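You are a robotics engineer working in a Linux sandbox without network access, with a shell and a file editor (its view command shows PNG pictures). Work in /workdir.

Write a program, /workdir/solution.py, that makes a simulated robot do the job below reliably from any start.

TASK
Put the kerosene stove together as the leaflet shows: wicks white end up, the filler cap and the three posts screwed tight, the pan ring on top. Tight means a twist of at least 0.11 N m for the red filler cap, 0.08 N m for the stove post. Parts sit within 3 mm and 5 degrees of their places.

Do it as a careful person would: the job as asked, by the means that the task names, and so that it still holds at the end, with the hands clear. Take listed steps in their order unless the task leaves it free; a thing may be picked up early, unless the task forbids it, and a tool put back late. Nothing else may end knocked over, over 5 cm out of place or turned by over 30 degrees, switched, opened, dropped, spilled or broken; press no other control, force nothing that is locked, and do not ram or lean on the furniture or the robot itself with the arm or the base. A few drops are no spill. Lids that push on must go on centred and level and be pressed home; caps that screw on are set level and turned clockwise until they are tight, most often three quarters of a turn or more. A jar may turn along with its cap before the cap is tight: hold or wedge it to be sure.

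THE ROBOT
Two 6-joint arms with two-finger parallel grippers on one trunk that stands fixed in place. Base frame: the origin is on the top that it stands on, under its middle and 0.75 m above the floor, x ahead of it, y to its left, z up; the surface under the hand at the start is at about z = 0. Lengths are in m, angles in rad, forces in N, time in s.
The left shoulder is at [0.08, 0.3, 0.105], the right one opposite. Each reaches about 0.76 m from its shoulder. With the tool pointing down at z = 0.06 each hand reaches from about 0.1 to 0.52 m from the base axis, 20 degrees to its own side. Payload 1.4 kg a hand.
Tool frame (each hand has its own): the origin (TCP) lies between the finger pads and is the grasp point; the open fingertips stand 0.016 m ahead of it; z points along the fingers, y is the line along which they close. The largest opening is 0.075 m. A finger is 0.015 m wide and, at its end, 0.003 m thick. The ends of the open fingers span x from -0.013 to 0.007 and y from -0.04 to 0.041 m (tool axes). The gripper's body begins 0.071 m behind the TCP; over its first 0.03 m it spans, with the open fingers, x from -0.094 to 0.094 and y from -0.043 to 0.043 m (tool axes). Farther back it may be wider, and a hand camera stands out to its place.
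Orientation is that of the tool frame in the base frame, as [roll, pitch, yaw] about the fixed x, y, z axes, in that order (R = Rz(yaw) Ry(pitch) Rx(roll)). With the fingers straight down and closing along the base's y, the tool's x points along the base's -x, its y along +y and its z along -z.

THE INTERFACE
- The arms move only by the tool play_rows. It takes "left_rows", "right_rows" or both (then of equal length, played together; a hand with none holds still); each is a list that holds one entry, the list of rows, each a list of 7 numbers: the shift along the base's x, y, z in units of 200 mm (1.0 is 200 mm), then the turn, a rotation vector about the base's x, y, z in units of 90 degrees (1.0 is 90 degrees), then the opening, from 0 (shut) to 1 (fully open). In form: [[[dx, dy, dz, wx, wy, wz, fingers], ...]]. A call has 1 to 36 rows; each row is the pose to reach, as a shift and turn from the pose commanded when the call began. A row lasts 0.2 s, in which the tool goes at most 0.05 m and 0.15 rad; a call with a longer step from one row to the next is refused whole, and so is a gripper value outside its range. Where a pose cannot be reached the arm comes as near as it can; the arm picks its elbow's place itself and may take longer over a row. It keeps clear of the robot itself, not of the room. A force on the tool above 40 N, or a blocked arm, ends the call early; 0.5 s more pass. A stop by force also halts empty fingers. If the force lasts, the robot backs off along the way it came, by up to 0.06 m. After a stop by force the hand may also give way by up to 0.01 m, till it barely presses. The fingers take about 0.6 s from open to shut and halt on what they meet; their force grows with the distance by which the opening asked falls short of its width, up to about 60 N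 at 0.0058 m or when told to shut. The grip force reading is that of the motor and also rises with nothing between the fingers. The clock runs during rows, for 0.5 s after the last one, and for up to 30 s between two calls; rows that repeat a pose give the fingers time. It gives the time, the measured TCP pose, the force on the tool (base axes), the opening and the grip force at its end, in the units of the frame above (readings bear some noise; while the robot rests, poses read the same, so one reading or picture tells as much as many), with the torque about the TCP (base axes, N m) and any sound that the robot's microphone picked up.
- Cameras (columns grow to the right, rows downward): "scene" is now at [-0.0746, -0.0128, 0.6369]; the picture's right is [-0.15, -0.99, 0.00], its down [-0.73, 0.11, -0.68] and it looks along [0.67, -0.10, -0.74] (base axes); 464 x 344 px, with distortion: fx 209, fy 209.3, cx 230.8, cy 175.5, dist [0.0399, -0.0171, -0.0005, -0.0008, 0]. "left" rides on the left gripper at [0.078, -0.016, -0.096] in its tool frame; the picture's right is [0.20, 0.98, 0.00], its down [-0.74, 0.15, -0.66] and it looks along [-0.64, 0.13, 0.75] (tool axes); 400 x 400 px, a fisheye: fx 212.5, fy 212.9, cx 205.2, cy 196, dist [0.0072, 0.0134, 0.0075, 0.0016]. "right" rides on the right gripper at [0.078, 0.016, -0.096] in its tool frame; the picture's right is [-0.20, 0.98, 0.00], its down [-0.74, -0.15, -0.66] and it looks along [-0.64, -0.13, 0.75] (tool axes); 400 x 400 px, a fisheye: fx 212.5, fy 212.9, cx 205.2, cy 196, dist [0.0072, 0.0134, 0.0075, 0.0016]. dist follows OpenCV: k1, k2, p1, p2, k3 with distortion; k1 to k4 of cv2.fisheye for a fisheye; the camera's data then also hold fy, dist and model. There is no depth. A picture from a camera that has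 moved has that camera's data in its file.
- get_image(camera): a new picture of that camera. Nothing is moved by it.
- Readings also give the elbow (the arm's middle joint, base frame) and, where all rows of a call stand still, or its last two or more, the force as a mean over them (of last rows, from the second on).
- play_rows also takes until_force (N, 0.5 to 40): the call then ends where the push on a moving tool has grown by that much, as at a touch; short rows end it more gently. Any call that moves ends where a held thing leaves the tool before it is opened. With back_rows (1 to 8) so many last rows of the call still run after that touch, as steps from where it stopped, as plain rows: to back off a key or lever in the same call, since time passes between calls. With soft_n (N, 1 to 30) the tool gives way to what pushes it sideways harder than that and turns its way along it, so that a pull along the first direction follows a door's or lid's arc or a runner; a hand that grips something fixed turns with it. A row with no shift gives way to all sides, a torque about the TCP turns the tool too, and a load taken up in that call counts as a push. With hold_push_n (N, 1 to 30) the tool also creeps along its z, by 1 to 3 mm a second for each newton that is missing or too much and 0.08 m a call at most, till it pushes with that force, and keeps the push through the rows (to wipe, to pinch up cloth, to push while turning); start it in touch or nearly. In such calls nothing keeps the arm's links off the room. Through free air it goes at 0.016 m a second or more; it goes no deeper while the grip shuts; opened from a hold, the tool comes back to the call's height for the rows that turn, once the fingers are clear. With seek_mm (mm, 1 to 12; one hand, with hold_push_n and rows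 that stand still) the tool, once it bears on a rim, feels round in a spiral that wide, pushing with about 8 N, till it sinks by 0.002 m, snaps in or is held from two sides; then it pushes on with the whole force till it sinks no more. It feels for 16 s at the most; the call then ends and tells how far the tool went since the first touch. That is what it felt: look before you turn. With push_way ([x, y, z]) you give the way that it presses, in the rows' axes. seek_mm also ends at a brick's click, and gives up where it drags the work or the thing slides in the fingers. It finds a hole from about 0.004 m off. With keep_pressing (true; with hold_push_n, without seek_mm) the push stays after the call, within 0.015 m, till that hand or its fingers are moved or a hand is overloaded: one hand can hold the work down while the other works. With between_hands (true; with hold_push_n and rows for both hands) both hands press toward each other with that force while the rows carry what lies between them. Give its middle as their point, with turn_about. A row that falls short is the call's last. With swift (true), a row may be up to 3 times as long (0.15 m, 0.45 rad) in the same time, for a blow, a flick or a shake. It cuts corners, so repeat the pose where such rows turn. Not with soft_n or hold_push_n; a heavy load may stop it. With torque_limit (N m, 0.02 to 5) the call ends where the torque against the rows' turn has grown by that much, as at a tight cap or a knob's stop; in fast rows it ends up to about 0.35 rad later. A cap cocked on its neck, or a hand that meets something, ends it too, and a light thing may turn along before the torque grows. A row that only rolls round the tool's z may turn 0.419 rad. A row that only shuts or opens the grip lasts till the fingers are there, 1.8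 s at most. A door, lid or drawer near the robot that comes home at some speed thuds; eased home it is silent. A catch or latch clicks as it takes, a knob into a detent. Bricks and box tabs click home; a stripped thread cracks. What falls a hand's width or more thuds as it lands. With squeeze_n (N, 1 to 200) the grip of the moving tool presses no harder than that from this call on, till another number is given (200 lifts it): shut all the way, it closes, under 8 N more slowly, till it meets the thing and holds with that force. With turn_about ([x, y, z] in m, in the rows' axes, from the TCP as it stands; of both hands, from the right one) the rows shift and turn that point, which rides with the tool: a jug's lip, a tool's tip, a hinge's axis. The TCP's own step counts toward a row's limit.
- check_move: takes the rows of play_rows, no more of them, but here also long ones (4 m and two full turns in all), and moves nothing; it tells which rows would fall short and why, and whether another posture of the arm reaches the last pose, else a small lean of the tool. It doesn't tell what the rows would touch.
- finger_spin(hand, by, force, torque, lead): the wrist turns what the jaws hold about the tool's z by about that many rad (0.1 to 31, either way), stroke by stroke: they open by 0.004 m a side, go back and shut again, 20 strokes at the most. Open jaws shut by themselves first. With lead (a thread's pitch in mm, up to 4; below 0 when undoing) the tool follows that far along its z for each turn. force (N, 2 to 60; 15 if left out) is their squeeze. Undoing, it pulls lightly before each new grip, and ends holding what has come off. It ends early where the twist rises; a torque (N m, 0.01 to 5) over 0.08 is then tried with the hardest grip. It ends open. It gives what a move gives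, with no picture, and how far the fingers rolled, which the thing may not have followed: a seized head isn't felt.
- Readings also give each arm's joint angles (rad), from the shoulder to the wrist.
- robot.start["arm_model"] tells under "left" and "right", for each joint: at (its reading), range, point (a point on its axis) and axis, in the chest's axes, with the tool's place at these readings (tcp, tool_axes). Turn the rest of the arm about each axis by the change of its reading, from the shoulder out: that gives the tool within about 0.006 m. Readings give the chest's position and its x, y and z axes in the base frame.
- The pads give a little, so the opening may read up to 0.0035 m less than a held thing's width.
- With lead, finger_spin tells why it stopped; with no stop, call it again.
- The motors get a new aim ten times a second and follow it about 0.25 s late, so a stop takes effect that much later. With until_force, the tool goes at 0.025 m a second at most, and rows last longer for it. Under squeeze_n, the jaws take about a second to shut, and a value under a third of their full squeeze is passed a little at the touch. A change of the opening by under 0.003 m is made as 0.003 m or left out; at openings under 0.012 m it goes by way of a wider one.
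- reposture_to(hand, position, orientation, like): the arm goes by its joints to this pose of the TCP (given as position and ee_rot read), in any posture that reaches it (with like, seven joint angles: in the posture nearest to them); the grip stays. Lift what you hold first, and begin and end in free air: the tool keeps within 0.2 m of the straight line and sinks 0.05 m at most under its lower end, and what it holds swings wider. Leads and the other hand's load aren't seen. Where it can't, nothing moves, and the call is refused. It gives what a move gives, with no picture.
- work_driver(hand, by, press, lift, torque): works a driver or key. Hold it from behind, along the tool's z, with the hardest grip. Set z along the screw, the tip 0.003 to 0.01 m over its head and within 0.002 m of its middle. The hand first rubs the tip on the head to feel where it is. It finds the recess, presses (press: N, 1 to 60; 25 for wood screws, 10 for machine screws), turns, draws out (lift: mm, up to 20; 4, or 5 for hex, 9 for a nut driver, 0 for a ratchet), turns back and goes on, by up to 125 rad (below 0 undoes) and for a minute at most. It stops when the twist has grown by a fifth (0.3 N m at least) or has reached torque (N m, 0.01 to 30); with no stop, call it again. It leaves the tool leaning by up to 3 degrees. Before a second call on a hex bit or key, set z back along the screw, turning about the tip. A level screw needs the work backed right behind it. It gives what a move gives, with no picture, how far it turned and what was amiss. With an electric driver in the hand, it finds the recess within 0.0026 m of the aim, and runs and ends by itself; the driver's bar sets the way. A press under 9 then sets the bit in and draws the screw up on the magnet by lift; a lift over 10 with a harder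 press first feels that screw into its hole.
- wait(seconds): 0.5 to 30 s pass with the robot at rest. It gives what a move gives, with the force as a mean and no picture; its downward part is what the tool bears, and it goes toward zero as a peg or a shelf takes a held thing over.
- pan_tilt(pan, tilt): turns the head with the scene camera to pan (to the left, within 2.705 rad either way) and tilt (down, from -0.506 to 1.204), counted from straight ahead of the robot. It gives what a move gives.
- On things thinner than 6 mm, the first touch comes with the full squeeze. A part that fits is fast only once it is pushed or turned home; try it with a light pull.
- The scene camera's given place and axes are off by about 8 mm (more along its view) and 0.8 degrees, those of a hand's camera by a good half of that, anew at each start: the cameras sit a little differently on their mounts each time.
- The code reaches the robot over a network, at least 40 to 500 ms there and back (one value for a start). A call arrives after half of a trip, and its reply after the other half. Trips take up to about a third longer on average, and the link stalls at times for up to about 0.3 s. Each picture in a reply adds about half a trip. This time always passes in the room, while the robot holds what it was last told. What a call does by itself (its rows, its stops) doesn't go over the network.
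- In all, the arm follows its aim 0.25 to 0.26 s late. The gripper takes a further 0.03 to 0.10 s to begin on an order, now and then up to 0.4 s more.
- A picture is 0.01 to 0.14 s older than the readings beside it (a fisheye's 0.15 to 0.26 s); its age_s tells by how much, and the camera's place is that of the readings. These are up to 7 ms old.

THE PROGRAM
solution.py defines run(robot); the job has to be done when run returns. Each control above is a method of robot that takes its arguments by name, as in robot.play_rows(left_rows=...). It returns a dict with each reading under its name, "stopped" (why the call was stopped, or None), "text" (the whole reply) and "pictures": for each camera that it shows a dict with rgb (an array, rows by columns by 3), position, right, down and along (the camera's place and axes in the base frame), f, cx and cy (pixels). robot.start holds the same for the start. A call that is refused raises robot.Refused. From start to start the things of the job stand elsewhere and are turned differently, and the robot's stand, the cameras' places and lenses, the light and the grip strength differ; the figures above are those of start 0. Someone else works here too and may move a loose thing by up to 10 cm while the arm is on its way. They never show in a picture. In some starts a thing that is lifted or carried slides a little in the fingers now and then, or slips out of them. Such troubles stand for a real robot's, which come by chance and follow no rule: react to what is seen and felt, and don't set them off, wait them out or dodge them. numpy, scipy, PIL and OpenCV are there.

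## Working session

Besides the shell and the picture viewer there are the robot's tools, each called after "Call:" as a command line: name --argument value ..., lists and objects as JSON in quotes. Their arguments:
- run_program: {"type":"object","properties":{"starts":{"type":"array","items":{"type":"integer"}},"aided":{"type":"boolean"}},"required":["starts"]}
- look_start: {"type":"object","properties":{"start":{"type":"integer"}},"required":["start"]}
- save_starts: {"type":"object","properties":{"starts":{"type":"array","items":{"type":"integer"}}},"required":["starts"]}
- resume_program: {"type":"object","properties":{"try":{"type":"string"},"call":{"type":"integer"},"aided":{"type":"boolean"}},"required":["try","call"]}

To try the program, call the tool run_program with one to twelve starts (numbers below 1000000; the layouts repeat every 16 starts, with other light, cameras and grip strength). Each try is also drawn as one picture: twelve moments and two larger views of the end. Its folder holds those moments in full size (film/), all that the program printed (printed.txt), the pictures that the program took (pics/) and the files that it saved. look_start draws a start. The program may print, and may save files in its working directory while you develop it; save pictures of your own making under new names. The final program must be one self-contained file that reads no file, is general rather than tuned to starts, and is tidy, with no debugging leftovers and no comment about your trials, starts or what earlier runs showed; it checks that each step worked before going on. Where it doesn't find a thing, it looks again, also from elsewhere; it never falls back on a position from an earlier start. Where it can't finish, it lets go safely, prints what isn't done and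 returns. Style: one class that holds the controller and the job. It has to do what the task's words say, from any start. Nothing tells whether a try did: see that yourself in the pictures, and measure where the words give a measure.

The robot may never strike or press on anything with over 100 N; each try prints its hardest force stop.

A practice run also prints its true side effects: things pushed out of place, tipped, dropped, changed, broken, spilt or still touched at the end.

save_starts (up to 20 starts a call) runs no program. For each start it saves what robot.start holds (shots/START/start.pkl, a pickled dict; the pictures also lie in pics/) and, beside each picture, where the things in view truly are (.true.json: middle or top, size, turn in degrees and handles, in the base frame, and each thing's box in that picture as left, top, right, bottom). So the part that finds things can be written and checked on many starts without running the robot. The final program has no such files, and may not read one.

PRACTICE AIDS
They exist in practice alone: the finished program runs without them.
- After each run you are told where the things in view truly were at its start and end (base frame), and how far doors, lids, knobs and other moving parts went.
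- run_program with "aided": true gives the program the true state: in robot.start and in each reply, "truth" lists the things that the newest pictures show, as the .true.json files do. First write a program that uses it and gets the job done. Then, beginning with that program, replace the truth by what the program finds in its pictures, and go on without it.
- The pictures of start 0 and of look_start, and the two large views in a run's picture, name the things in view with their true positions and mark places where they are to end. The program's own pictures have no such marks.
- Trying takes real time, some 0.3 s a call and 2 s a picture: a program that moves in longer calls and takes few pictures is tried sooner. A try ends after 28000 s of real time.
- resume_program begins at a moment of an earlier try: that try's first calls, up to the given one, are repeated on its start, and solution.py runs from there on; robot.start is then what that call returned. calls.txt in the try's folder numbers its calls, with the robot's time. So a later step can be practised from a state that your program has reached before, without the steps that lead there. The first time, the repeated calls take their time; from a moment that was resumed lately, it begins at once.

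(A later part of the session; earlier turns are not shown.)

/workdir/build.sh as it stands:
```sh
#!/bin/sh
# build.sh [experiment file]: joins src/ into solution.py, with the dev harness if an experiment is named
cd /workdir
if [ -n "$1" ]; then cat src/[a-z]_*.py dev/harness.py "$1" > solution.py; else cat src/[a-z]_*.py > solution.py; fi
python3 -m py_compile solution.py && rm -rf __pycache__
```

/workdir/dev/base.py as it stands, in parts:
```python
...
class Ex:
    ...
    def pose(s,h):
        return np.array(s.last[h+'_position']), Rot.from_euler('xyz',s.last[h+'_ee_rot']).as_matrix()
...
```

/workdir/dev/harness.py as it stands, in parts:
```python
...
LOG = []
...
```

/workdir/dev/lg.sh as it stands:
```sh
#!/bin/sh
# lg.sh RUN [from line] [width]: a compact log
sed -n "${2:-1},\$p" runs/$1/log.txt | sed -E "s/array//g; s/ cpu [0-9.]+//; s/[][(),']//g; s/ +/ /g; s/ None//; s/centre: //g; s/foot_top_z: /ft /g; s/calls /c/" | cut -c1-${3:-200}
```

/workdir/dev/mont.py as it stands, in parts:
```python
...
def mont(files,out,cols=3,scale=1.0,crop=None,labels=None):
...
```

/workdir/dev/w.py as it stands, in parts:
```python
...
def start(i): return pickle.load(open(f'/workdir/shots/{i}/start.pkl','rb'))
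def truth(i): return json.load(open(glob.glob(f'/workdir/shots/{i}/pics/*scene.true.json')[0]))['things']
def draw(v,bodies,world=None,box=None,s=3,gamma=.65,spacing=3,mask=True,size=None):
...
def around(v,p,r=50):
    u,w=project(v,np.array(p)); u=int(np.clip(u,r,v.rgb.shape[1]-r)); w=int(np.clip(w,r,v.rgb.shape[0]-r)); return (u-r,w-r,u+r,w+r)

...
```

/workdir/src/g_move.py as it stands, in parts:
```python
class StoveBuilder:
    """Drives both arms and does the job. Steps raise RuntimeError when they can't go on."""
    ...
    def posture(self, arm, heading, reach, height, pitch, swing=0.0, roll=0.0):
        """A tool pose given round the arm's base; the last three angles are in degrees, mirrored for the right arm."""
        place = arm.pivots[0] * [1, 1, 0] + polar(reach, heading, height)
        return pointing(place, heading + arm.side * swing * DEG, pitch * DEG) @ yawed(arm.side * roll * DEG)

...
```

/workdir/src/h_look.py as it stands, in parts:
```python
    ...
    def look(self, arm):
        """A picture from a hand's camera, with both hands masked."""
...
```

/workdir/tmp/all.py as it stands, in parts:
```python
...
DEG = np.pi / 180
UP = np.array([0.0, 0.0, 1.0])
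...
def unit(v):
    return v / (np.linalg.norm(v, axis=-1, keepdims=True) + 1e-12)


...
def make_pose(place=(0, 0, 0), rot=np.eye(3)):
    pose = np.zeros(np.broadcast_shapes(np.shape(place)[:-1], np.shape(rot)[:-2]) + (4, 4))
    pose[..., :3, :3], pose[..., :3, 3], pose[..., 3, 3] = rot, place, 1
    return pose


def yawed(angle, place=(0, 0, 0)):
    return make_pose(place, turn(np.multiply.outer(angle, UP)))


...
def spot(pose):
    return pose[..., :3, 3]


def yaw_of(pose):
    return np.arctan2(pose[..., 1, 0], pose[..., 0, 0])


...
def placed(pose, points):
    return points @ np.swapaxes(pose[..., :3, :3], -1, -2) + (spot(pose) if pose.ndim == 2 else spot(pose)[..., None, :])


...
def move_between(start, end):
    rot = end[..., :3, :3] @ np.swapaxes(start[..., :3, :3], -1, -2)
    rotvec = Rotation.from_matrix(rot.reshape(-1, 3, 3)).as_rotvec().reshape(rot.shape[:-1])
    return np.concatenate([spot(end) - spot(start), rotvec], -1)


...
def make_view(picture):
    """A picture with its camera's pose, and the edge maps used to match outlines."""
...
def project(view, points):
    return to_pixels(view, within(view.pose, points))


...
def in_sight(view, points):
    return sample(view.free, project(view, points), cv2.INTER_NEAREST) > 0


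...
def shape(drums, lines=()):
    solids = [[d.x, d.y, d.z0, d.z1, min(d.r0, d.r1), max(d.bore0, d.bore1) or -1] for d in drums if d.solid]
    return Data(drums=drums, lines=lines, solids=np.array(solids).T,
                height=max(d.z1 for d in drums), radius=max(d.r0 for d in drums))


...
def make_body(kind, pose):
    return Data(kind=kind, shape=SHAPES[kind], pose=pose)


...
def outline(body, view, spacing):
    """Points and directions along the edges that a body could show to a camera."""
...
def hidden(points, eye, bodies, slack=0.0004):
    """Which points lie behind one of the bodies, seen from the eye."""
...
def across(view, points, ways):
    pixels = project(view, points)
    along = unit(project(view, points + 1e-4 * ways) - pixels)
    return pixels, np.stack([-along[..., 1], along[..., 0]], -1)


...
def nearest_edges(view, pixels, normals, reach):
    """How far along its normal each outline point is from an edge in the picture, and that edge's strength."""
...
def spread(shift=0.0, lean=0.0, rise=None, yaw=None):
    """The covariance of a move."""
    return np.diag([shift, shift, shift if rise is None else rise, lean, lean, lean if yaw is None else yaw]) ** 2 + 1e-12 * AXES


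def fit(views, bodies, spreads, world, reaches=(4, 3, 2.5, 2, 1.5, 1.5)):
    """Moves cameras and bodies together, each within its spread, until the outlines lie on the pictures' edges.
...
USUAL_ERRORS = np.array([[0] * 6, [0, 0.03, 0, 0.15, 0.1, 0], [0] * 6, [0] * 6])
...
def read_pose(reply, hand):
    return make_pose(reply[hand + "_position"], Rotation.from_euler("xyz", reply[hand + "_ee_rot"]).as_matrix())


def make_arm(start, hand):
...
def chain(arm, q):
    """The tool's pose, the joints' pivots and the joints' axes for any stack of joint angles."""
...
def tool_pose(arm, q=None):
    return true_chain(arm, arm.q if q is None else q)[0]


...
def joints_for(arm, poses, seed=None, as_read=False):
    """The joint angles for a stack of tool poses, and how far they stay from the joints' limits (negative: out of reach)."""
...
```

```bash
cd /workdir && dev/lg.sh 008_start6 20 230 | grep -v -E "set_fingers|truth tank|gripped"; grep "truth tank" runs/008_start6/log.txt | tail -2;  grep "truth tank" runs/008_start5/log.txt | tail -1
```

```text
30 plan_grip c0 post score 2.57 pitch 42 -0.0076 0. 0.1219 az -0.0 -40.0
31 travel c1 left 0.8 1.6 1.1 -0.1 -0.3 0.2 t 86.2
32 locate c0 post True 170 197 0.4874 0.0782 0.0017
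33 glide c1 left -0.1 -1.9 -5.5 0.5 0.7 -0.2 -2. 3. -2. -1. -2. -1.
34 settle c1 1.05 -0.2 -0.6 -2.6 0.6 0.4 0.1
36 glide c1 left -2.4 1.2 -3.5 0.2 0.7 -0.1 -2. 3. -7. -2. -2. -1.
37 travel c1 right 0.3 0.7 0. 0. -0. 0.5 t 104.6
38 travel c1 left 0.6 1.6 -4.7 0.9 0.9 0.2 t 111.5
39 glide c1 left -1.1 1.7 1. 0.1 0.3 0. 1. -1. -7. -6. -2. -0.
41 find_held c2 post 235 282 535 626 541 668 in tank frame -45.1 81.7 87.5 0.8 0.3 -43.2 sd 0.2 0.2 0.3 0.1 0.1 0.5 pinch -0.4 -1.8 117.4 cam 0. 1.3 -0.9 -0. -0. -0. 0.8 1.2 1.3 -0.1 -0.2 -0.2
42 glide c1 left -0.9 0.2 0. 0. 0.4 0.1 1. -1. -7. -6. -1. -2.
47 settle c5 0.67 -0.3 0.6 0.1 0.1 0.2 -0.3
49 find_held c2 post 236 282 539 621 541 670 in tank frame -45.6 78.1 80.9 0. -0.1 -40.4 sd 0.2 0.2 0.3 0.1 0.1 0.5 pinch 0.2 -1.1 117.3 cam -0.6 0.6 -0.8 0. -0. 0.1 0.7 1.4 1.2 -0.1 -0.2 -0.2
49 lined lag 2. 1. -1. -1. 2. 2. F 0.1 -0.3 -0.2 M 0.03 -0.02 -0.01 gap 0.0162 grip 26.3 part -45.6 78.1 80.9 0. -0.1 -40.4 
50 dipped lag -4. -3. 1. 2. -5. -2. F 0.1 -0.3 -1.4 M -0.01 -0.03 -0.01 gap 0.0162 grip 26.0 part -45.5 77.9 70.3 1.1 1.7 -40.3 
51 glide c1 left -0.2 -0.2 2.6 -0.1 -0.2 -0.1 1. -1. -4. -8. -1. -2.
51 down lag -1. 1. 5. -3. -0. 2. F 0.8 0.2 1.6 M 0.11 0.18 0.03 gap 0.0162 grip 26.5 part -44.8 77.5 69.3 -0. -0.2 -40.1 
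53 truth post {0.275 0.078 0.154 yaw: -101.0 tilt: 0 ft 0.078 0.23}
53 checkpoint poston
54 travel c1 right 1.1 -1.8 -4.2 -0.4 0.7 -0.9 t 136.8
55 turned 0 lag 0. 0. -1. 3. -2. -5. F -0.6 0.0 -1.0 M -0.06 0.09 0.07 gap 0.0162 grip 26.0 part -44.5 77. 69.1 -0.3 -0.3 -69.6 
56 truth post {0.275 0.078 0.154 yaw: -131.0 tilt: 0 ft 0.078 0.23}
60 turned 1 lag -1. -3. 2. 1. -3. -1. F 0.7 0.2 -0.2 M -0.05 0.0 0.04 gap 0.0162 grip 15.5 part -44.1 76. 63.8 0.1 0.1 -70.1 
61 truth post {0.275 0.078 0.154 yaw: 169.0 tilt: 0 ft 0.078 0.23}
65 turned 2 lag -1. -2. 1. 2. -4. -2. F 0.5 -0.8 -0.4 M -0.08 0.0 0.05 gap 0.0164 grip 15.8 part -44.9 77.4 64.3 -0.1 0.3 -70.1 
66 truth post {0.275 0.078 0.154 yaw: 109.0 tilt: 0 ft 0.078 0.23}
70 turned 3 lag -1. -4. 2. 0. -1. 1. F 1.4 -1.1 -1.3 M -0.06 0.02 0.01 gap 0.0164 grip 15.2 part -45.7 77.4 64.7 0. 0.4 -70.4 
71 truth post {0.275 0.078 0.153 yaw: 48.0 tilt: 0 ft 0.077 0.229}
75 turned 4 lag -2. -0. -1. 3. -5. -4. F 0.8 -1.6 -1.2 M -0.04 0.02 0.07 gap 0.0162 grip 15.4 part -45.3 77.5 65.5 -0.2 0.3 -69.9 
76 truth post {0.275 0.078 0.153 yaw: -13.0 tilt: 0 ft 0.077 0.229}
80 turned 5 lag -2. -3. 2. -1. -4. -1. F 1.1 -1.2 1.1 M -0.09 -0.04 0.03 gap 0.0164 grip 16.1 part -45.8 79.4 65.3 0.2 0.6 -70. 
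81 truth post {0.275 0.078 0.153 yaw: -73.0 tilt: 0 ft 0.077 0.229}
85 turned 6 lag 0. -2. 0. 1. -1. 1. F 1.0 -0.3 0.2 M 0.02 0.05 0.01 gap 0.0164 grip 15.9 part -45.6 78.8 64.8 -0.1 0.3 -70.3 
86 truth post {0.274 0.078 0.153 yaw: -134.0 tilt: 0 ft 0.077 0.229}
90 turned 7 lag -2. -4. 3. -2. -5. -3. F 0.0 -1.1 -0.4 M -0.08 -0.06 0.05 gap 0.0162 grip 14.9 part -45.8 78.5 66. -0.1 0.6 -70. 
91 truth post {0.275 0.078 0.153 yaw: 165.0 tilt: 0 ft 0.077 0.229}
95 turned 8 lag -1. -3. 2. -1. -3. 0. F -0.3 0.1 0.6 M -0.1 -0.05 0.03 gap 0.0162 grip 14.7 part -45. 78.1 65.7 -0.1 0.4 -69.8 
96 truth post {0.274 0.078 0.152 yaw: 105.0 tilt: 0 ft 0.076 0.228}
100 turned 9 lag -1. -2. -0. 2. -1. -1. F 1.6 -0.9 0.7 M 0.0 0.03 -0.01 gap 0.0162 grip 15.2 part -45.6 78.3 64.9 0.1 0.5 -70.2 
101 truth post {0.274 0.078 0.152 yaw: 43.0 tilt: 0 ft 0.076 0.228}
105 turned 10 lag -2. -3. 2. -0. -3. -1. F 0.9 -0.3 -0.8 M -0.07 0.01 0.01 gap 0.016 grip 15.7 part -45.7 79.4 64.6 0.2 0.6 -70.2 
106 truth post {0.274 0.078 0.152 yaw: -19.0 tilt: 0 ft 0.076 0.228}
110 turned 11 lag -3. -4. 4. -4. -3. 1. F 0.8 -0.4 0.1 M -0.06 0.01 0.0 gap 0.016 grip 15.7 part -46.2 79.2 65.1 0.1 0.7 -70.3 
111 truth post {0.274 0.078 0.152 yaw: -81.0 tilt: 0 ft 0.076 0.228}
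115 turned 12 lag -2. -3. 1. -1. -2. -1. F 1.0 -1.1 0.3 M -0.03 0.0 -0.01 gap 0.0158 grip 15.1 part -45.6 77.7 64.9 -0.2 0.4 -69.9 
116 truth post {0.274 0.078 0.151 yaw: -143.0 tilt: 0 ft 0.075 0.227}
120 turned 13 lag -2. 0. -1. 2. -3. -2. F -0.3 -0.8 0.2 M -0.02 0.04 0.06 gap 0.0153 grip 13.9 part -44.8 77.9 66.2 0. 0.1 -69.7 
121 truth post {0.274 0.079 0.151 yaw: 154.0 tilt: 0 ft 0.075 0.227}
126 glide c1 left 0.3 0.7 0.6 -0.2 -0.2 0.1 1. -5. -8. 5. -0. -4.
[116]    truth tank [{'centre': [0.319, 0.001, 0.064], 'yaw': -90.0, 'tilt': 0, 'foot_top_z': [0.009, 0.118]}]
[121]    truth tank [{'centre': [0.319, 0.001, 0.064], 'yaw': -90.0, 'tilt': 0, 'foot_top_z': [0.009, 0.118]}]
[114]    truth tank [{'centre': [0.32, 0.001, 0.064], 'yaw': -90.0, 'tilt': 0, 'foot_top_z': [0.009, 0.118]}]
```

```bash
cd /workdir && cat dev/mont.py dev/zoom.py; cat > /tmp/v.py <<'E'
exec(open('/workdir/dev/w.py').read())
V=pickle.load(open('runs/008_start3/views.pkl','rb'))
ims=[]
for n,tag,views,bodies,world in V:
    print(n,tag,len(views))
    if tag=='held' and n in(48,52,58):
        for v in views: ims.append(draw(v,bodies,world+[bodies[0]],around(v,spot(bodies[0].pose)+[0,0,.02],95),size=520))
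mont([ims[0],ims[2],ims[4],ims[1],ims[3],ims[5]],3)
E
python3 /tmp/v.py
```

```text
import sys
from PIL import Image, ImageDraw
def mont(files,out,cols=3,scale=1.0,crop=None,labels=None):
    ims=[(Image.open(f).convert('RGB') if isinstance(f,str) else Image.fromarray(f)) for f in files]
    if crop: ims=[i.crop(crop) for i in ims]
    ims=[i.resize((int(i.width*scale),int(i.height*scale)),Image.LANCZOS) for i in ims]
    w=max(i.width for i in ims);h=max(i.height for i in ims)
    W=Image.new('RGB',(w*min(cols,len(ims)),h*((len(ims)+cols-1)//cols)))
    d=ImageDraw.Draw(W)
    for k,i in enumerate(ims):
        W.paste(i,((k%cols)*w,(k//cols)*h))
        l=labels[k] if labels else (files[k].split('/')[-1] if isinstance(files[k],str) else str(k))
        d.text(((k%cols)*w+3,(k//cols)*h+3),str(l),fill=(255,255,0))
    W.save(out)
if __name__=='__main__':
    mont(sys.argv[3:],'/workdir/tmp/a.png',int(sys.argv[1]),float(sys.argv[2]))
import sys,cv2,numpy as np
def zoom(im,x0,y0,x1,y1,s,gamma=0.7,grid=20):
    if isinstance(im,str): im=cv2.imread(im)[:,:,::-1]
    c=np.ascontiguousarray(im[y0:y1,x0:x1]); c=cv2.resize(c,None,fx=s,fy=s,interpolation=cv2.INTER_CUBIC)
    c=(255*(c/255.)**gamma).astype(np.uint8)
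    if grid:
        for x in range(-(-x0//grid)*grid,x1,grid):
            X=int((x-x0+.5)*s); cv2.line(c,(X,0),(X,8),(0,255,255)); cv2.putText(c,str(x),(X-10,20),0,0.35,(0,255,255))
        for y in range(-(-y0//grid)*grid,y1,grid):
            Y=int((y-y0+.5)*s); cv2.line(c,(0,Y),(8,Y),(0,255,255)); cv2.putText(c,str(y),(10,Y+4),0,0.35,(0,255,255))
    return c
32 locate 1
42 held 2
48 held 2
52 held 2
58 held 2
63 down 2
66 after 1
68 locate 1Traceback (most recent call last):
    format = EXTENSION[ext]
             ~~~~~~~~~^^^^^
KeyError: ''

The above exception was the direct cause of the following exception:

Traceback (most recent call last):
  File "/tmp/v.py", line 8, in <module>
    mont([ims[0],ims[2],ims[4],ims[1],ims[3],ims[5]],3)
    ~~~~^^^^^^^^^^^^^^^^^^^^^^^^^^^^^^^^^^^^^^^^^^^^^^^
  File "/workdir/dev/mont.py", line 14, in mont
    W.save(out)
    ~~~~~~^^^^^
ValueError: unknown file extension: 
```

```bash
cd /workdir && cat >> dev/w.py <<'E'
def show(ims,cols=3,labels=None): mont(ims,'/workdir/tmp/a.png',cols,labels=labels)
def load(run): return pickle.load(open(f'/workdir/runs/{run}/views.pkl','rb'))
def revive(v):
    w=make_view(dict(rgb=v.rgb,right=v.pose[:3,0],down=v.pose[:3,1],along=v.pose[:3,2],position=spot(v.pose),f=v.focal[0],fy=v.focal[1],cx=v.centre[0],cy=v.centre[1],dist=v.dist,model='fisheye' if v.fisheye else ''))
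    w.free=v.free.copy(); return w
E
sed -i 's/^mont(\(.*\),3)/show(\1,3)/' /tmp/v.py; python3 /tmp/v.py >/dev/null
```

```text
(no output)
```

View /workdir/tmp/a.png

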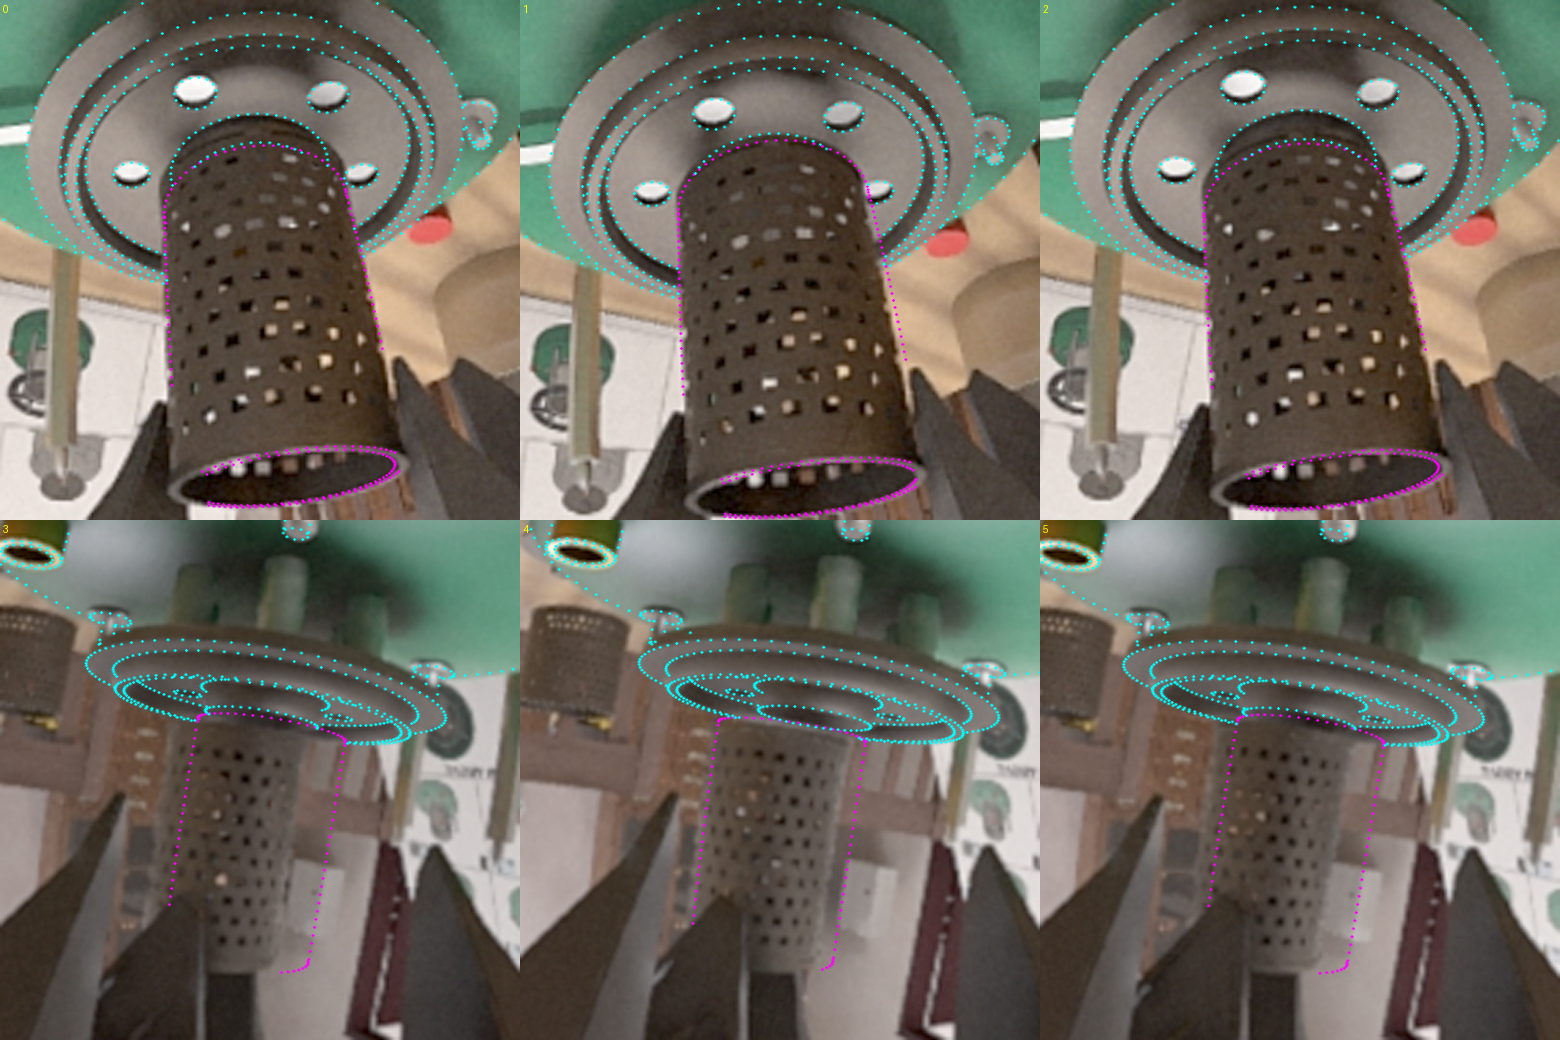

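```bash
cd /workdir && cat > /tmp/v.py <<'E'
exec(open('/workdir/dev/w.py').read())
seen=set()
for t in truth(1):
    if t['name'] not in seen: seen.add(t['name']); print({k:v for k,v in t.items() if k!='box'})
V=load('008_start2'); ims=[];lab=[]
for n,tag,views,bodies,world in V:
    if tag=='held' and n in(194,202,259,316):
        for v in views: ims.append(draw(v,bodies,world+[bodies[0]],around(v,spot(bodies[0].pose)+[0,0,.022],50),size=390)); lab.append(n)
show(ims[0::2]+ims[1::2],4,lab[0::2]+lab[1::2])
E
python3 /tmp/v.py
```

```text
{'name': 'stove tank', 'centre': [0.32, 0.0, 0.064], 'size': [0.236, 0.236, 0.109], 'yaw': -90.0, 'tilt': 0, 'foot_top_z': [0.009, 0.118]}
{'name': 'wick tube', 'centre': [0.26, 0.17, 0.066], 'size': [0.01, 0.01, 0.06], 'yaw': -90.0, 'tilt': 0, 'foot_top_z': [0.036, 0.096]}
{'name': 'wide pierced sleeve', 'centre': [0.27, -0.355, 0.052], 'size': [0.099, 0.099, 0.085], 'yaw': 0.0, 'tilt': 0, 'foot_top_z': [0.009, 0.094]}
{'name': 'narrow pierced sleeve', 'centre': [0.255, -0.245, 0.052], 'size': [0.057, 0.057, 0.085], 'yaw': 0.0, 'tilt': 0, 'foot_top_z': [0.009, 0.094]}
{'name': 'black pan ring', 'centre': [0.44, -0.275, 0.02], 'size': [0.208, 0.208, 0.022], 'yaw': -90.0, 'tilt': 0, 'foot_top_z': [0.009, 0.031]}
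{'name': 'heat shield', 'centre': [0.385, 0.32, 0.056], 'size': [0.124, 0.124, 0.094], 'yaw': 0.0, 'tilt': 0, 'foot_top_z': [0.009, 0.103]}
{'name': 'flame spreader', 'centre': [0.23, -0.165, 0.022], 'size': [0.062, 0.062, 0.025], 'yaw': 0.0, 'tilt': 0, 'foot_top_z': [0.009, 0.034]}
{'name': 'red filler cap', 'centre': [0.365, 0.185, 0.017], 'size': [0.03, 0.03, 0.016], 'yaw': 0.0, 'tilt': 0, 'foot_top_z': [0.009, 0.025]}
{'name': 'stove post', 'centre': [0.487, 0.08, 0.085], 'size': [0.015, 0.017, 0.152], 'yaw': -90.0, 'tilt': 0, 'foot_top_z': [0.009, 0.161]}
```

View /workdir/tmp/a.png

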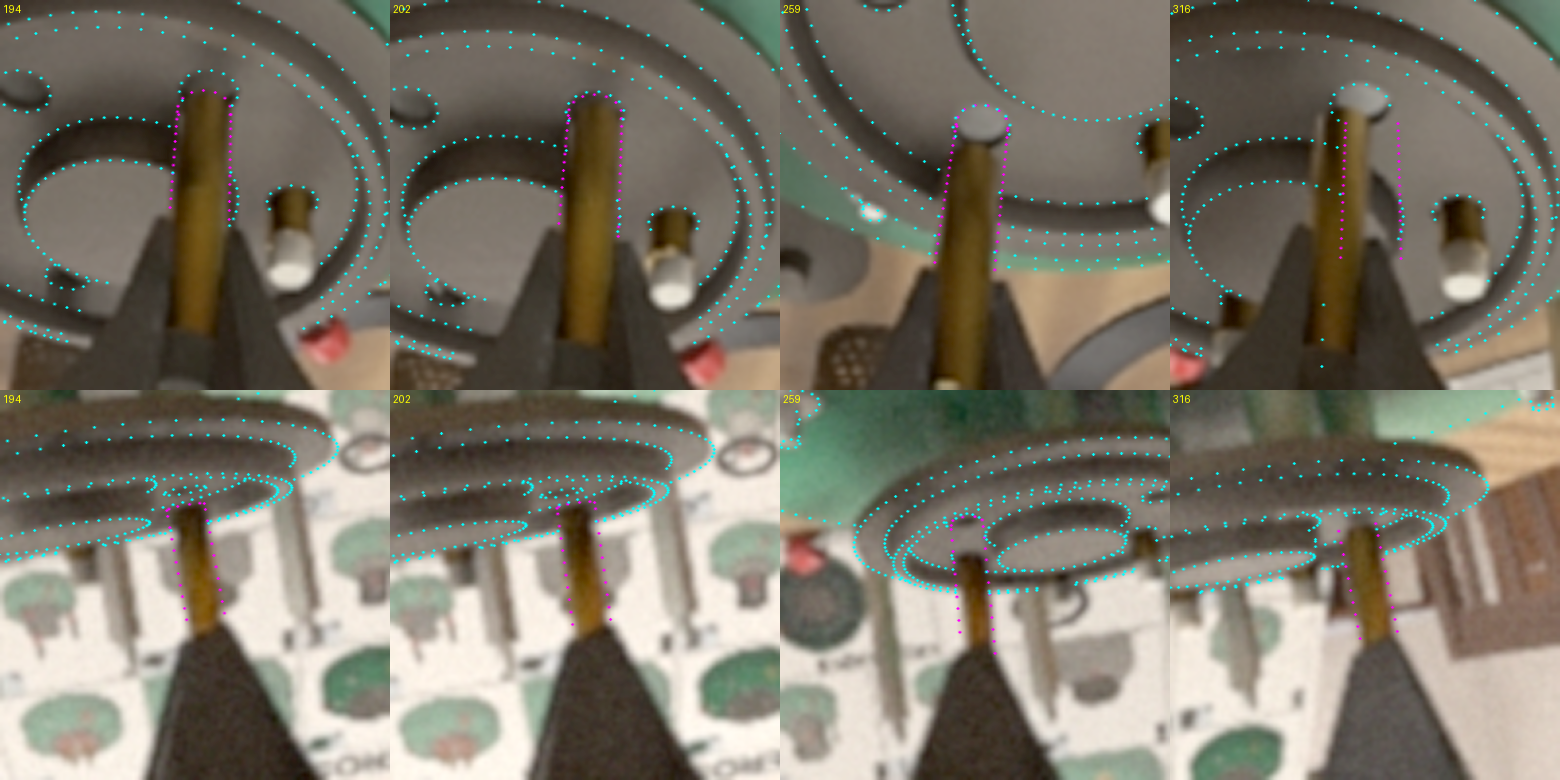

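```bash
cd /workdir && cat >> dev/w.py <<'E'
NAMES = {'wick tube':'wick','wide pierced sleeve':'wide','narrow pierced sleeve':'narrow','black pan ring':'ring','heat shield':'shield','flame spreader':'spreader','red filler cap':'cap','stove post':'post','stove tank':'tank'}
def builder(run,cp='learnt'):
    b=StoveBuilder.__new__(StoveBuilder); n,d=pickle.load(open(f'/workdir/runs/{run}/cp_{cp}.pkl','rb')); b.__dict__.update(d); return b
def all_views(run,upto=1e9,since=0):
    """every hand picture of a run as (call, view), posed by the calibrated arms"""
    b=builder(run); st,LOG=pickle.load(open(f'/workdir/runs/{run}/log.pkl','rb')); out=[]
    for a in b.arms: a.q=a.rest
    for n,name,kw,o in LOG:
        if n>upto: break
        if 'left_position' in o:
            for a in b.arms: a.q=joints_for(a,read_pose(o,a.hand),a.q,as_read=True)[0]; a.gap=o[a.hand+'_finger_gap']
        if name=='get_image' and kw['camera']!='scene' and n>=since:
            b.robot=Data(get_image=lambda camera:o); v=b.look(b.arms[kw['camera']=='right']); v.truth=o.get('truth'); v.tool=[tool_pose(a) for a in b.arms]; out.append((n,v))
    return b,st,out
def true_bodies(b,things):
    T=[t for t in things if t['name']=='stove tank'][0]; base=b.tank.pose@make_pose([-T['centre'][0],-T['centre'][1],-.009])
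    return [make_body(NAMES[t['name']],base@yawed((t['yaw']+90)*DEG,[*t['centre'][:2],t['foot_top_z'][0]])) for t in things if t['name'] in NAMES and t['name']!='stove tank']
E
cat > /tmp/v.py <<'E'
exec(open('/workdir/dev/w.py').read())
# signed edge offsets (mm, outward from the part's axis) by kind and edge class, over calibration + close views
R={}
for run,upto in (('008_start2',32),('008_start3',32),('008_start5',32),('008_start6',32)):
    b,st,VS=all_views(run,upto); bodies=true_bodies(b,truth(1)); views=[v for n,v in VS]; world=[b.tank]+bodies
    fit(views,[b.tank]+bodies,[spread(.002,.005)]*len(views)+[spread()]+[spread(.0005,yaw=.02)]*len(bodies),world,(3,2,1.5,1.5))
    print(run,[(x.kind,x.matched,x.visible) for x in bodies if x.kind not in('wick','post')],[ (x.kind,(yaw_of(x.pose)/DEG).round(1)) for x in bodies if x.kind in('post','ring')])
    for x in bodies:
        for di,d in enumerate(x.shape.drums[:3]):
            for e in d.edges:
                sub=Data(kind=x.kind,pose=x.pose,shape=Data(drums=[Data(**{**d.__dict__,'edges':e})],lines=()))
                for v in views:
                    P,W=outline(sub,v,3)
                    if not len(P): continue
                    k=~hidden(P,spot(v.pose),world)&in_sight(v,P); P,W=P[k],W[k]
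                    if not len(P): continue
                    px,n=across(v,P,W); g,s=nearest_edges(v,px,n,2.5)
                    rad=unit((P-placed(x.pose,np.array([d.x,d.y,0])))*[1,1,0])
                    A=np.stack([((project(v,P+1e-5*u)-px)*n).sum(1)/1e-5/1000 for u in (rad,UP)],1)
                    R.setdefault((x.kind,di,e),[]).append(np.c_[A,g,s])
for k,a in R.items():
    a=np.vstack(a); a=a[a[:,3]>8]
    if len(a)<20: continue
    x=np.zeros(2)
    for _ in range(20):
        w=1/(1+((a[:,2]-a[:,:2]@x)/.5)**2); x=np.linalg.solve((a[:,:2].T*w)@a[:,:2]+.3*np.eye(2),(a[:,:2].T*w)@a[:,2])
    print(k,len(a),'dr,dz mm',x.round(2),'res px %.2f'%np.median(abs(a[:,2]-a[:,:2]@x)),'px/mm %.2f'%np.median(np.hypot(a[:,0],a[:,1])))
E
time python3 /tmp/v.py
```

```text
008_start2 [('wide', 369, 581), ('narrow', 275, 475), ('ring', 1369, 1668), ('shield', 763, 956), ('spreader', 202, 250), ('cap', 211, 233)] [('ring', 0.7), ('post', -4.5), ('post', 6.4), ('post', 5.6)]
008_start3 [('wide', 556, 785), ('narrow', 394, 626), ('ring', 1486, 1778), ('shield', 706, 800), ('spreader', 247, 290), ('cap', 194, 198)] [('ring', -0.0), ('post', -6.3), ('post', 7.9), ('post', 4.9)]
008_start5 [('wide', 382, 592), ('narrow', 285, 525), ('ring', 1380, 1648), ('shield', 725, 869), ('spreader', 225, 260), ('cap', 239, 248)] [('ring', 0.3), ('post', -5.8), ('post', 1.8), ('post', 6.6)]
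008_start6 [('wide', 382, 553), ('narrow', 258, 438), ('ring', 1413, 1651), ('shield', 703, 814), ('spreader', 197, 232), ('cap', 185, 191)] [('ring', -0.4), ('post', -15.0), ('post', -0.6), ('post', -8.5)]
('wick', 0, 'b') 252 dr,dz mm [ 0.15 -0.86] res px 0.77 px/mm 0.50
('wick', 0, 's') 1960 dr,dz mm [-0.1 -0. ] res px 0.32 px/mm 0.82
('wick', 1, 't') 1079 dr,dz mm [-0.08  0.02] res px 0.24 px/mm 0.59
('wick', 1, 's') 356 dr,dz mm [ 0.29 -0.  ] res px 0.36 px/mm 0.75
('wide', 0, 'b') 346 dr,dz mm [-0.29  1.94] res px 0.52 px/mm 0.52
('wide', 0, 't') 1106 dr,dz mm [-0.6  -0.41] res px 0.41 px/mm 0.51
('wide', 0, 's') 522 dr,dz mm [-1.5  0. ] res px 0.59 px/mm 0.49
('wide', 0, 'i') 1098 dr,dz mm [ 0.02 -0.08] res px 0.33 px/mm 0.52
('narrow', 0, 'b') 349 dr,dz mm [-0.88 -0.28] res px 0.45 px/mm 0.56
('narrow', 0, 't') 813 dr,dz mm [-0.51 -0.5 ] res px 0.58 px/mm 0.65
('narrow', 0, 's') 675 dr,dz mm [-1.54  0.  ] res px 0.44 px/mm 0.59
('narrow', 0, 'i') 785 dr,dz mm [-0.32 -0.03] res px 0.49 px/mm 0.66
('ring', 0, 't') 2777 dr,dz mm [0.68 0.24] res px 0.27 px/mm 0.45
('ring', 0, 'i') 2356 dr,dz mm [-0.57 -0.23] res px 0.28 px/mm 0.49
('ring', 1, 't') 337 dr,dz mm [-0.76 -0.56] res px 0.24 px/mm 0.41
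('ring', 2, 't') 282 dr,dz mm [-0.61  0.05] res px 0.20 px/mm 0.56
('shield', 0, 'b') 535 dr,dz mm [-0.58 -1.53] res px 0.15 px/mm 0.45
('shield', 0, 't') 1451 dr,dz mm [-0.    0.01] res px 0.30 px/mm 0.51
('shield', 0, 's') 733 dr,dz mm [-0.32 -0.  ] res px 0.28 px/mm 0.47
('shield', 0, 'i') 1408 dr,dz mm [-0.37  0.22] res px 0.32 px/mm 0.52
('spreader', 1, 't') 799 dr,dz mm [-0.22 -0.07] res px 0.18 px/mm 0.68
('spreader', 2, 'b') 120 dr,dz mm [0.42 3.51] res px 0.20 px/mm 0.64
('spreader', 2, 't') 195 dr,dz mm [ 0.07 -0.11] res px 0.31 px/mm 0.65
('spreader', 2, 's') 117 dr,dz mm [0.79 0.  ] res px 0.47 px/mm 0.68
('cap', 0, 'b') 312 dr,dz mm [-0.11  0.87] res px 0.15 px/mm 0.64
('cap', 0, 't') 666 dr,dz mm [-0.35 -0.35] res px 0.20 px/mm 0.64
('cap', 0, 's') 188 dr,dz mm [ 0.23 -0.  ] res px 0.19 px/mm 0.63
('post', 1, 's') 372 dr,dz mm [-0.05 -0.  ] res px 0.41 px/mm 0.64
real	0m12.957s
user	0m15.786s
sys	0m0.319s
```

```bash
cd /workdir && cat > /tmp/v.py <<'E'
exec(open('/workdir/dev/w.py').read())
V=load('008_start3'); ims=[]
for n,tag,views,bodies,world in V:
    if n in(32,68): ims.append(draw(views[0],[],world,around(views[0],spot(bodies[0].pose)+[0,0,.05],80 if n==32 else 120),size=750))
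show(ims,2)
E
python3 /tmp/v.py
```

```text
(no output)
```

View /workdir/tmp/a.png

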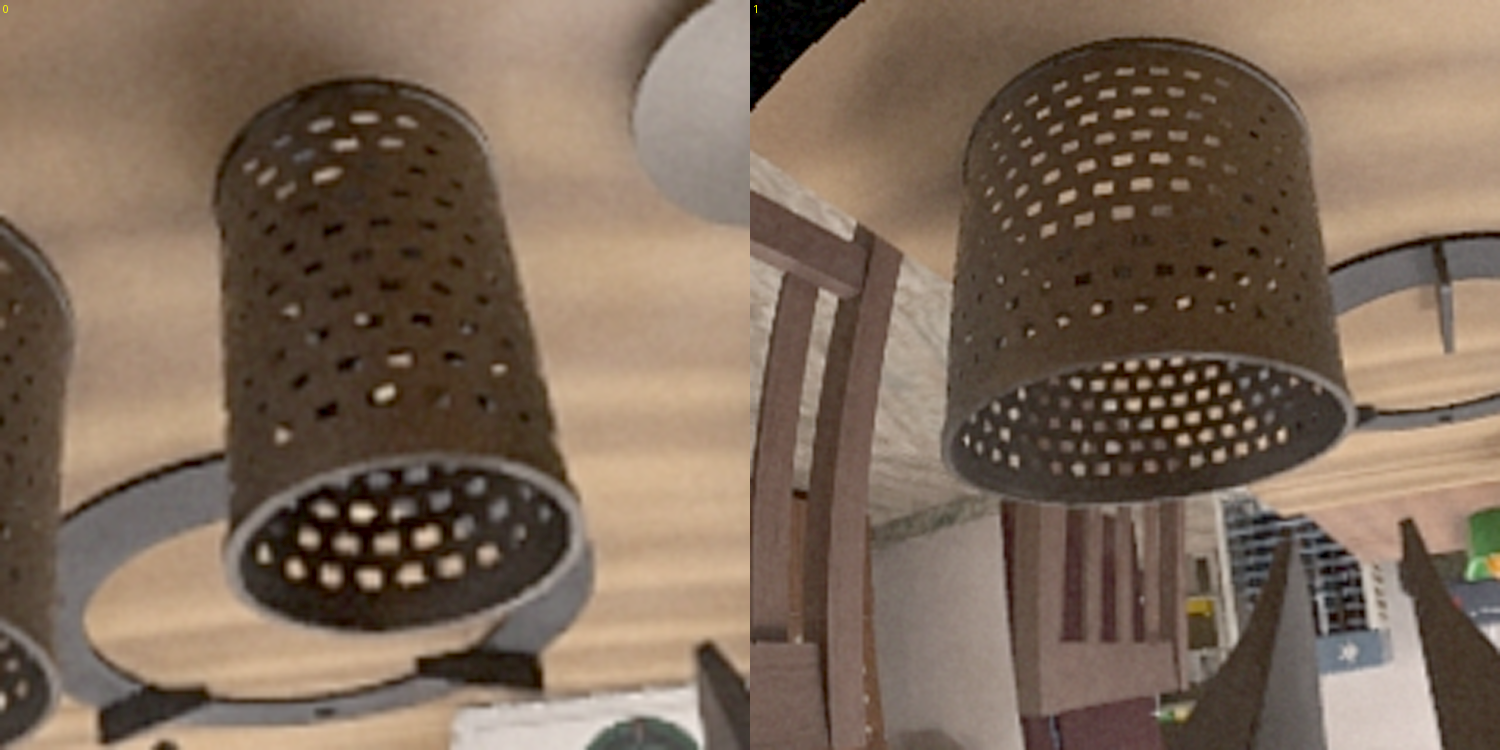

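```bash
cd /workdir && cat > dev/x3.py <<'E'
def experiment(robot):
    b = StoveBuilder(robot); arm = b.arms[1]; now = read_pose(robot.start, 'right'); out = []
    for pitch in (10, 25, 40, 52):
        for az in (0, -35, 35, -70, 70):
            for z in (.025, .085, .15, .22):
                P = np.array([b.posture(arm, 0., r, z, pitch, az) for r in np.linspace(.31, .10, 36)])
                m = move_between(now, P) / np.repeat([.2, np.pi / 2], 3)
                try: o = robot.robot.check_move(right_rows=[np.c_[m, np.ones(36)].tolist()])
                except robot.Refused as e: o = str(e)
                out.append((pitch, az, z, P, o))
    pickle.dump(out, open('cm.pkl', 'wb'))
E
./build.sh dev/x3.py
```

```text
(no output)
```

Call:
run_program --starts '[1]' --aided true

```text
start 1: the program ran to its end; ended at 34 s after 80 calls; force stops 0; side effects: none; picture: runs/009_start1/film.png
truly, at the start (base frame, m): stove tank middle [0.32, 0.0, 0.064], turned -90.0 degrees; wick tube middle [0.26, 0.17, 0.066], turned -90.0 degrees; wick tube middle [0.26, 0.212, 0.066], turned -90.0 degrees; wick tube middle [0.26, 0.38, 0.066], turned -90.0 degrees; wick tube middle [0.26, 0.254, 0.066], turned -90.0 degrees; wick tube middle [0.26, 0.296, 0.066], turned -90.0 degrees; wide pierced sleeve middle [0.27, -0.355, 0.052], turned 0.0 degrees; wick tube middle [0.26, 0.338, 0.066], turned -90.0 degrees; narrow pierced sleeve middle [0.255, -0.245, 0.052], turned 0.0 degrees; black pan ring middle [0.44, -0.275, 0.02], turned -90.0 degrees; heat shield middle [0.385, 0.32, 0.056], turned 0.0 degrees; flame spreader middle [0.23, -0.165, 0.022], turned 0.0 degrees; red filler cap middle [0.365, 0.185, 0.017], turned 0.0 degrees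; stove post middle [0.487, 0.08, 0.085], turned -90.0 degrees; stove post middle [0.487, 0.0, 0.085], turned -90.0 degrees; stove post middle [0.487, -0.08, 0.085], turned -90.0 degrees
truly, at the end (base frame, m): stove tank middle [0.32, 0.0, 0.064], turned -90.0 degrees; wick tube middle [0.26, 0.17, 0.066], turned -90.0 degrees; wick tube middle [0.26, 0.212, 0.066], turned -90.0 degrees; wick tube middle [0.26, 0.38, 0.066], turned -90.0 degrees; wick tube middle [0.26, 0.254, 0.066], turned -90.0 degrees; wick tube middle [0.26, 0.296, 0.066], turned -90.0 degrees; wide pierced sleeve middle [0.27, -0.355, 0.052], turned 0.0 degrees; wick tube middle [0.26, 0.338, 0.066], turned -90.0 degrees; narrow pierced sleeve middle [0.255, -0.245, 0.052], turned 0.0 degrees; black pan ring middle [0.44, -0.275, 0.02], turned -90.0 degrees; heat shield middle [0.385, 0.32, 0.056], turned 0.0 degrees; flame spreader middle [0.23, -0.165, 0.022], turned 0.0 degrees; red filler cap middle [0.365, 0.185, 0.017], turned 0.0 degrees; stove post middle [0.487, 0.08, 0.085], turned -90.0 degrees; stove post middle [0.487, 0.0, 0.085], turned -90.0 degrees; stove post middle [0.487, -0.08, 0.085], turned -90.0 degrees
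calls 0 pics 0 real 81 cpu 1
```

```bash
cd /workdir && cat > /tmp/v.py <<'E'
exec(open('/workdir/dev/w.py').read())
out=pickle.load(open('runs/009_start1/cm.pkl','rb'))
for i in (0,41,62): 
    o=out[i][4]; print(out[i][:3], str({k:v for k,v in o.items() if k!='text'} if isinstance(o,dict) else o)[:900])
E
python3 /tmp/v.py
```

```text
(10, 0, 0.025) {'stopped': None, 'right hand would fall short': "row 23, 24, 25, 26, 27, 28, 29, 30, 31, 32, 33, 34, 35, 36 (row 23: the arm would meet the robot's body; short by 0.007 m and 0.0 rad; no clear posture reaches the last pose from here)", 'truth': [{'name': 'stove tank', 'centre': [0.32, 0.0, 0.064], 'size': [0.236, 0.236, 0.109], 'yaw': -90.0, 'tilt': 0, 'foot_top_z': [0.009, 0.118]}, {'name': 'wick tube', 'centre': [0.26, 0.17, 0.066], 'size': [0.01, 0.01, 0.06], 'yaw': -90.0, 'tilt': 0, 'foot_top_z': [0.036, 0.096]}, {'name': 'wick tube', 'centre': [0.26, 0.212, 0.066], 'size': [0.01, 0.01, 0.06], 'yaw': -90.0, 'tilt': 0, 'foot_top_z': [0.036, 0.096]}, {'name': 'wick tube', 'centre': [0.26, 0.38, 0.066], 'size': [0.01, 0.01, 0.06], 'yaw': -90.0, 'tilt': 0, 'foot_top_z': [0.036, 0.096]}, {'name': 'wick tube', 'centre': [0.26, 0.254, 0.066], 'size': [0.01, 0.01, 0.06], 'yaw': -90.0, 'tilt
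(40, 0, 0.085) {'stopped': None, 'right hand would fall short': "row 17, 18, 19, 20, 21, 22, 23, 24, 25, 26, 27, 28, 29, 30, 31, 32, 33, 34, 35, 36 (row 17: the arm would meet the robot's body; short by 0.004 m and 0.0 rad; no clear posture reaches the last pose from here; it does with the tool turned by [-0.279, 0.367, -0.244] rad about the base axes)", 'truth': [{'name': 'stove tank', 'centre': [0.32, 0.0, 0.064], 'size': [0.236, 0.236, 0.109], 'yaw': -90.0, 'tilt': 0, 'foot_top_z': [0.009, 0.118]}, {'name': 'wick tube', 'centre': [0.26, 0.17, 0.066], 'size': [0.01, 0.01, 0.06], 'yaw': -90.0, 'tilt': 0, 'foot_top_z': [0.036, 0.096]}, {'name': 'wick tube', 'centre': [0.26, 0.212, 0.066], 'size': [0.01, 0.01, 0.06], 'yaw': -90.0, 'tilt': 0, 'foot_top_z': [0.036, 0.096]}, {'name': 'wick tube', 'centre': [0.26, 0.38, 0.066], 'size': [0.01, 0.01, 0.06], 'yaw': -90.0, 'tilt': 0, 'foot_top_z': [0.036, 0.096
(52, 0, 0.15) {'stopped': None, 'right hand would fall short': "row 20, 21, 22, 23, 24, 25, 26, 27, 28, 29, 30, 31, 32, 33, 34, 35, 36 (row 20: the arm would meet the robot's body; short by 0.007 m and 0.0 rad; no clear posture reaches the last pose from here; it does with the tool turned by [-0.122, 0.192, -0.14] rad about the base axes)", 'truth': [{'name': 'stove tank', 'centre': [0.32, 0.0, 0.064], 'size': [0.236, 0.236, 0.109], 'yaw': -90.0, 'tilt': 0, 'foot_top_z': [0.009, 0.118]}, {'name': 'wick tube', 'centre': [0.26, 0.17, 0.066], 'size': [0.01, 0.01, 0.06], 'yaw': -90.0, 'tilt': 0, 'foot_top_z': [0.036, 0.096]}, {'name': 'wick tube', 'centre': [0.26, 0.212, 0.066], 'size': [0.01, 0.01, 0.06], 'yaw': -90.0, 'tilt': 0, 'foot_top_z': [0.036, 0.096]}, {'name': 'wick tube', 'centre': [0.26, 0.38, 0.066], 'size': [0.01, 0.01, 0.06], 'yaw': -90.0, 'tilt': 0, 'foot_top_z':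 [0.036, 0.096]}, {'name': 
```

```bash
cd /workdir && cat > /tmp/v.py <<'E'
exec(open('/workdir/dev/w.py').read()); import re
out=pickle.load(open('runs/009_start1/cm.pkl','rb')); arm=make_arm(start(1),'right'); arm.errors=USUAL_ERRORS*0
print(arm.pivots,arm.limits); D=[]
for pitch,az,z,P,o in out:
    s=o.get('right hand would fall short'); q,m=joints_for(arm,P)
    if not s: print(pitch,az,z,'all ok'); continue
    k=int(re.match(r'row (\d+)',s)[1])-1; why=s.split(': ')[1][:30]
    if 'body' in s.split(';')[0] and k>0 and m[k]>0:
        pose,piv,ax=chain(arm,q[k]); w=piv[4]-arm.pivots[0]*[1,1,0]; D.append((q[k],q[k-1]))
        print(pitch,az,z,'r %.3f'%(.31-.006*k),'q',q[k].round(2),'j5 r,z %.3f %.3f'%(np.hypot(*w[:2]),w[2]))
pickle.dump(D,open('tmp/body.pkl','wb'))
E
python3 /tmp/v.py | cut -c1-120 | awk 'NR<12 || NR%2==0'
```

```text
[[ 0.06   -0.3     0.0642]
 [ 0.08   -0.2998  0.1051]
 [ 0.1954 -0.2986  0.3426]
 [ 0.447  -0.2961  0.3608]
 [ 0.4851 -0.2957  0.286 ]
 [ 0.4449 -0.2957  0.2515]] [[-2.5831 -1.5359  0.0349 -1.5359  0.0349 -2.0595]
 [ 3.0194  2.0595  3.0543  1.5359  3.1067  2.0595]]
10 0 0.025 r 0.178 q [-0.   -0.29  2.46  0.8   1.57  0.  ] j5 r,z 0.231 0.203
10 0 0.085 r 0.142 q [-0.   -0.51  2.34  1.13  1.57  0.  ] j5 r,z 0.195 0.263
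10 0 0.15 all ok
10 -35 0.025 r 0.148 q [ 0.05 -0.44  2.55  0.88  1.48 -0.55] j5 r,z 0.199 0.202
10 -35 0.085 r 0.112 q [ 0.07 -0.65  2.4   1.23  1.48 -0.54] j5 r,z 0.163 0.262
10 35 0.025 all ok
10 35 0.15 all ok
10 -70 0.085 r 0.118 q [ 0.11 -0.62  2.39  1.3   1.41 -1.11] j5 r,z 0.163 0.259
10 70 0.085 r 0.118 q [-0.11 -0.62  2.39  1.3   1.73  1.11] j5 r,z 0.163 0.259
25 0 0.085 r 0.184 q [-0.   -0.6   2.42  0.89  1.57  0.  ] j5 r,z 0.189 0.271
25 -35 0.025 r 0.148 q [-0.14 -0.69  2.68  0.82  1.28 -0.7 ] j5 r,z 0.162 0.207
25 -35 0.15 all ok
25 35 0.085 all ok
25 -70 0.025 r 0.130 q [-0.23 -0.59  2.63  1.05  1.14 -1.44] j5 r,z 0.162 0.196
25 70 0.025 r 0.130 q [ 0.23 -0.59  2.63  1.05  2.    1.44] j5 r,z 0.162 0.196
40 0 0.025 r 0.190 q [-0.   -0.86  2.83  0.47  1.57  0.  ] j5 r,z 0.147 0.206
40 0 0.15 r 0.148 q [-0.   -0.98  2.34  1.09  1.57  0.  ] j5 r,z 0.105 0.331
40 -35 0.025 r 0.172 q [-0.36 -0.74  2.76  0.68  1.01 -0.84] j5 r,z 0.155 0.198
40 35 0.025 r 0.148 q [ 0.44 -0.87  2.78  0.83  2.16  0.93] j5 r,z 0.134 0.196
40 -70 0.025 r 0.130 q [-0.58 -0.46  2.63  1.16  0.89 -1.87] j5 r,z 0.164 0.173
40 70 0.025 r 0.130 q [ 0.58 -0.46  2.63  1.16  2.25  1.87] j5 r,z 0.164 0.173
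52 0 0.025 r 0.190 q [-0.   -1.18  2.98  0.43  1.57  0.  ] j5 r,z 0.110 0.193
52 0 0.15 r 0.196 q [-0.   -1.01  2.47  0.77  1.57  0.  ] j5 r,z 0.116 0.318
52 -35 0.025 r 0.172 q [-0.6  -0.81  2.85  0.67  0.74 -1.02] j5 r,z 0.141 0.178
52 35 0.025 r 0.154 q [ 0.71 -0.85  2.85  0.85  2.44  1.18] j5 r,z 0.129 0.174
```

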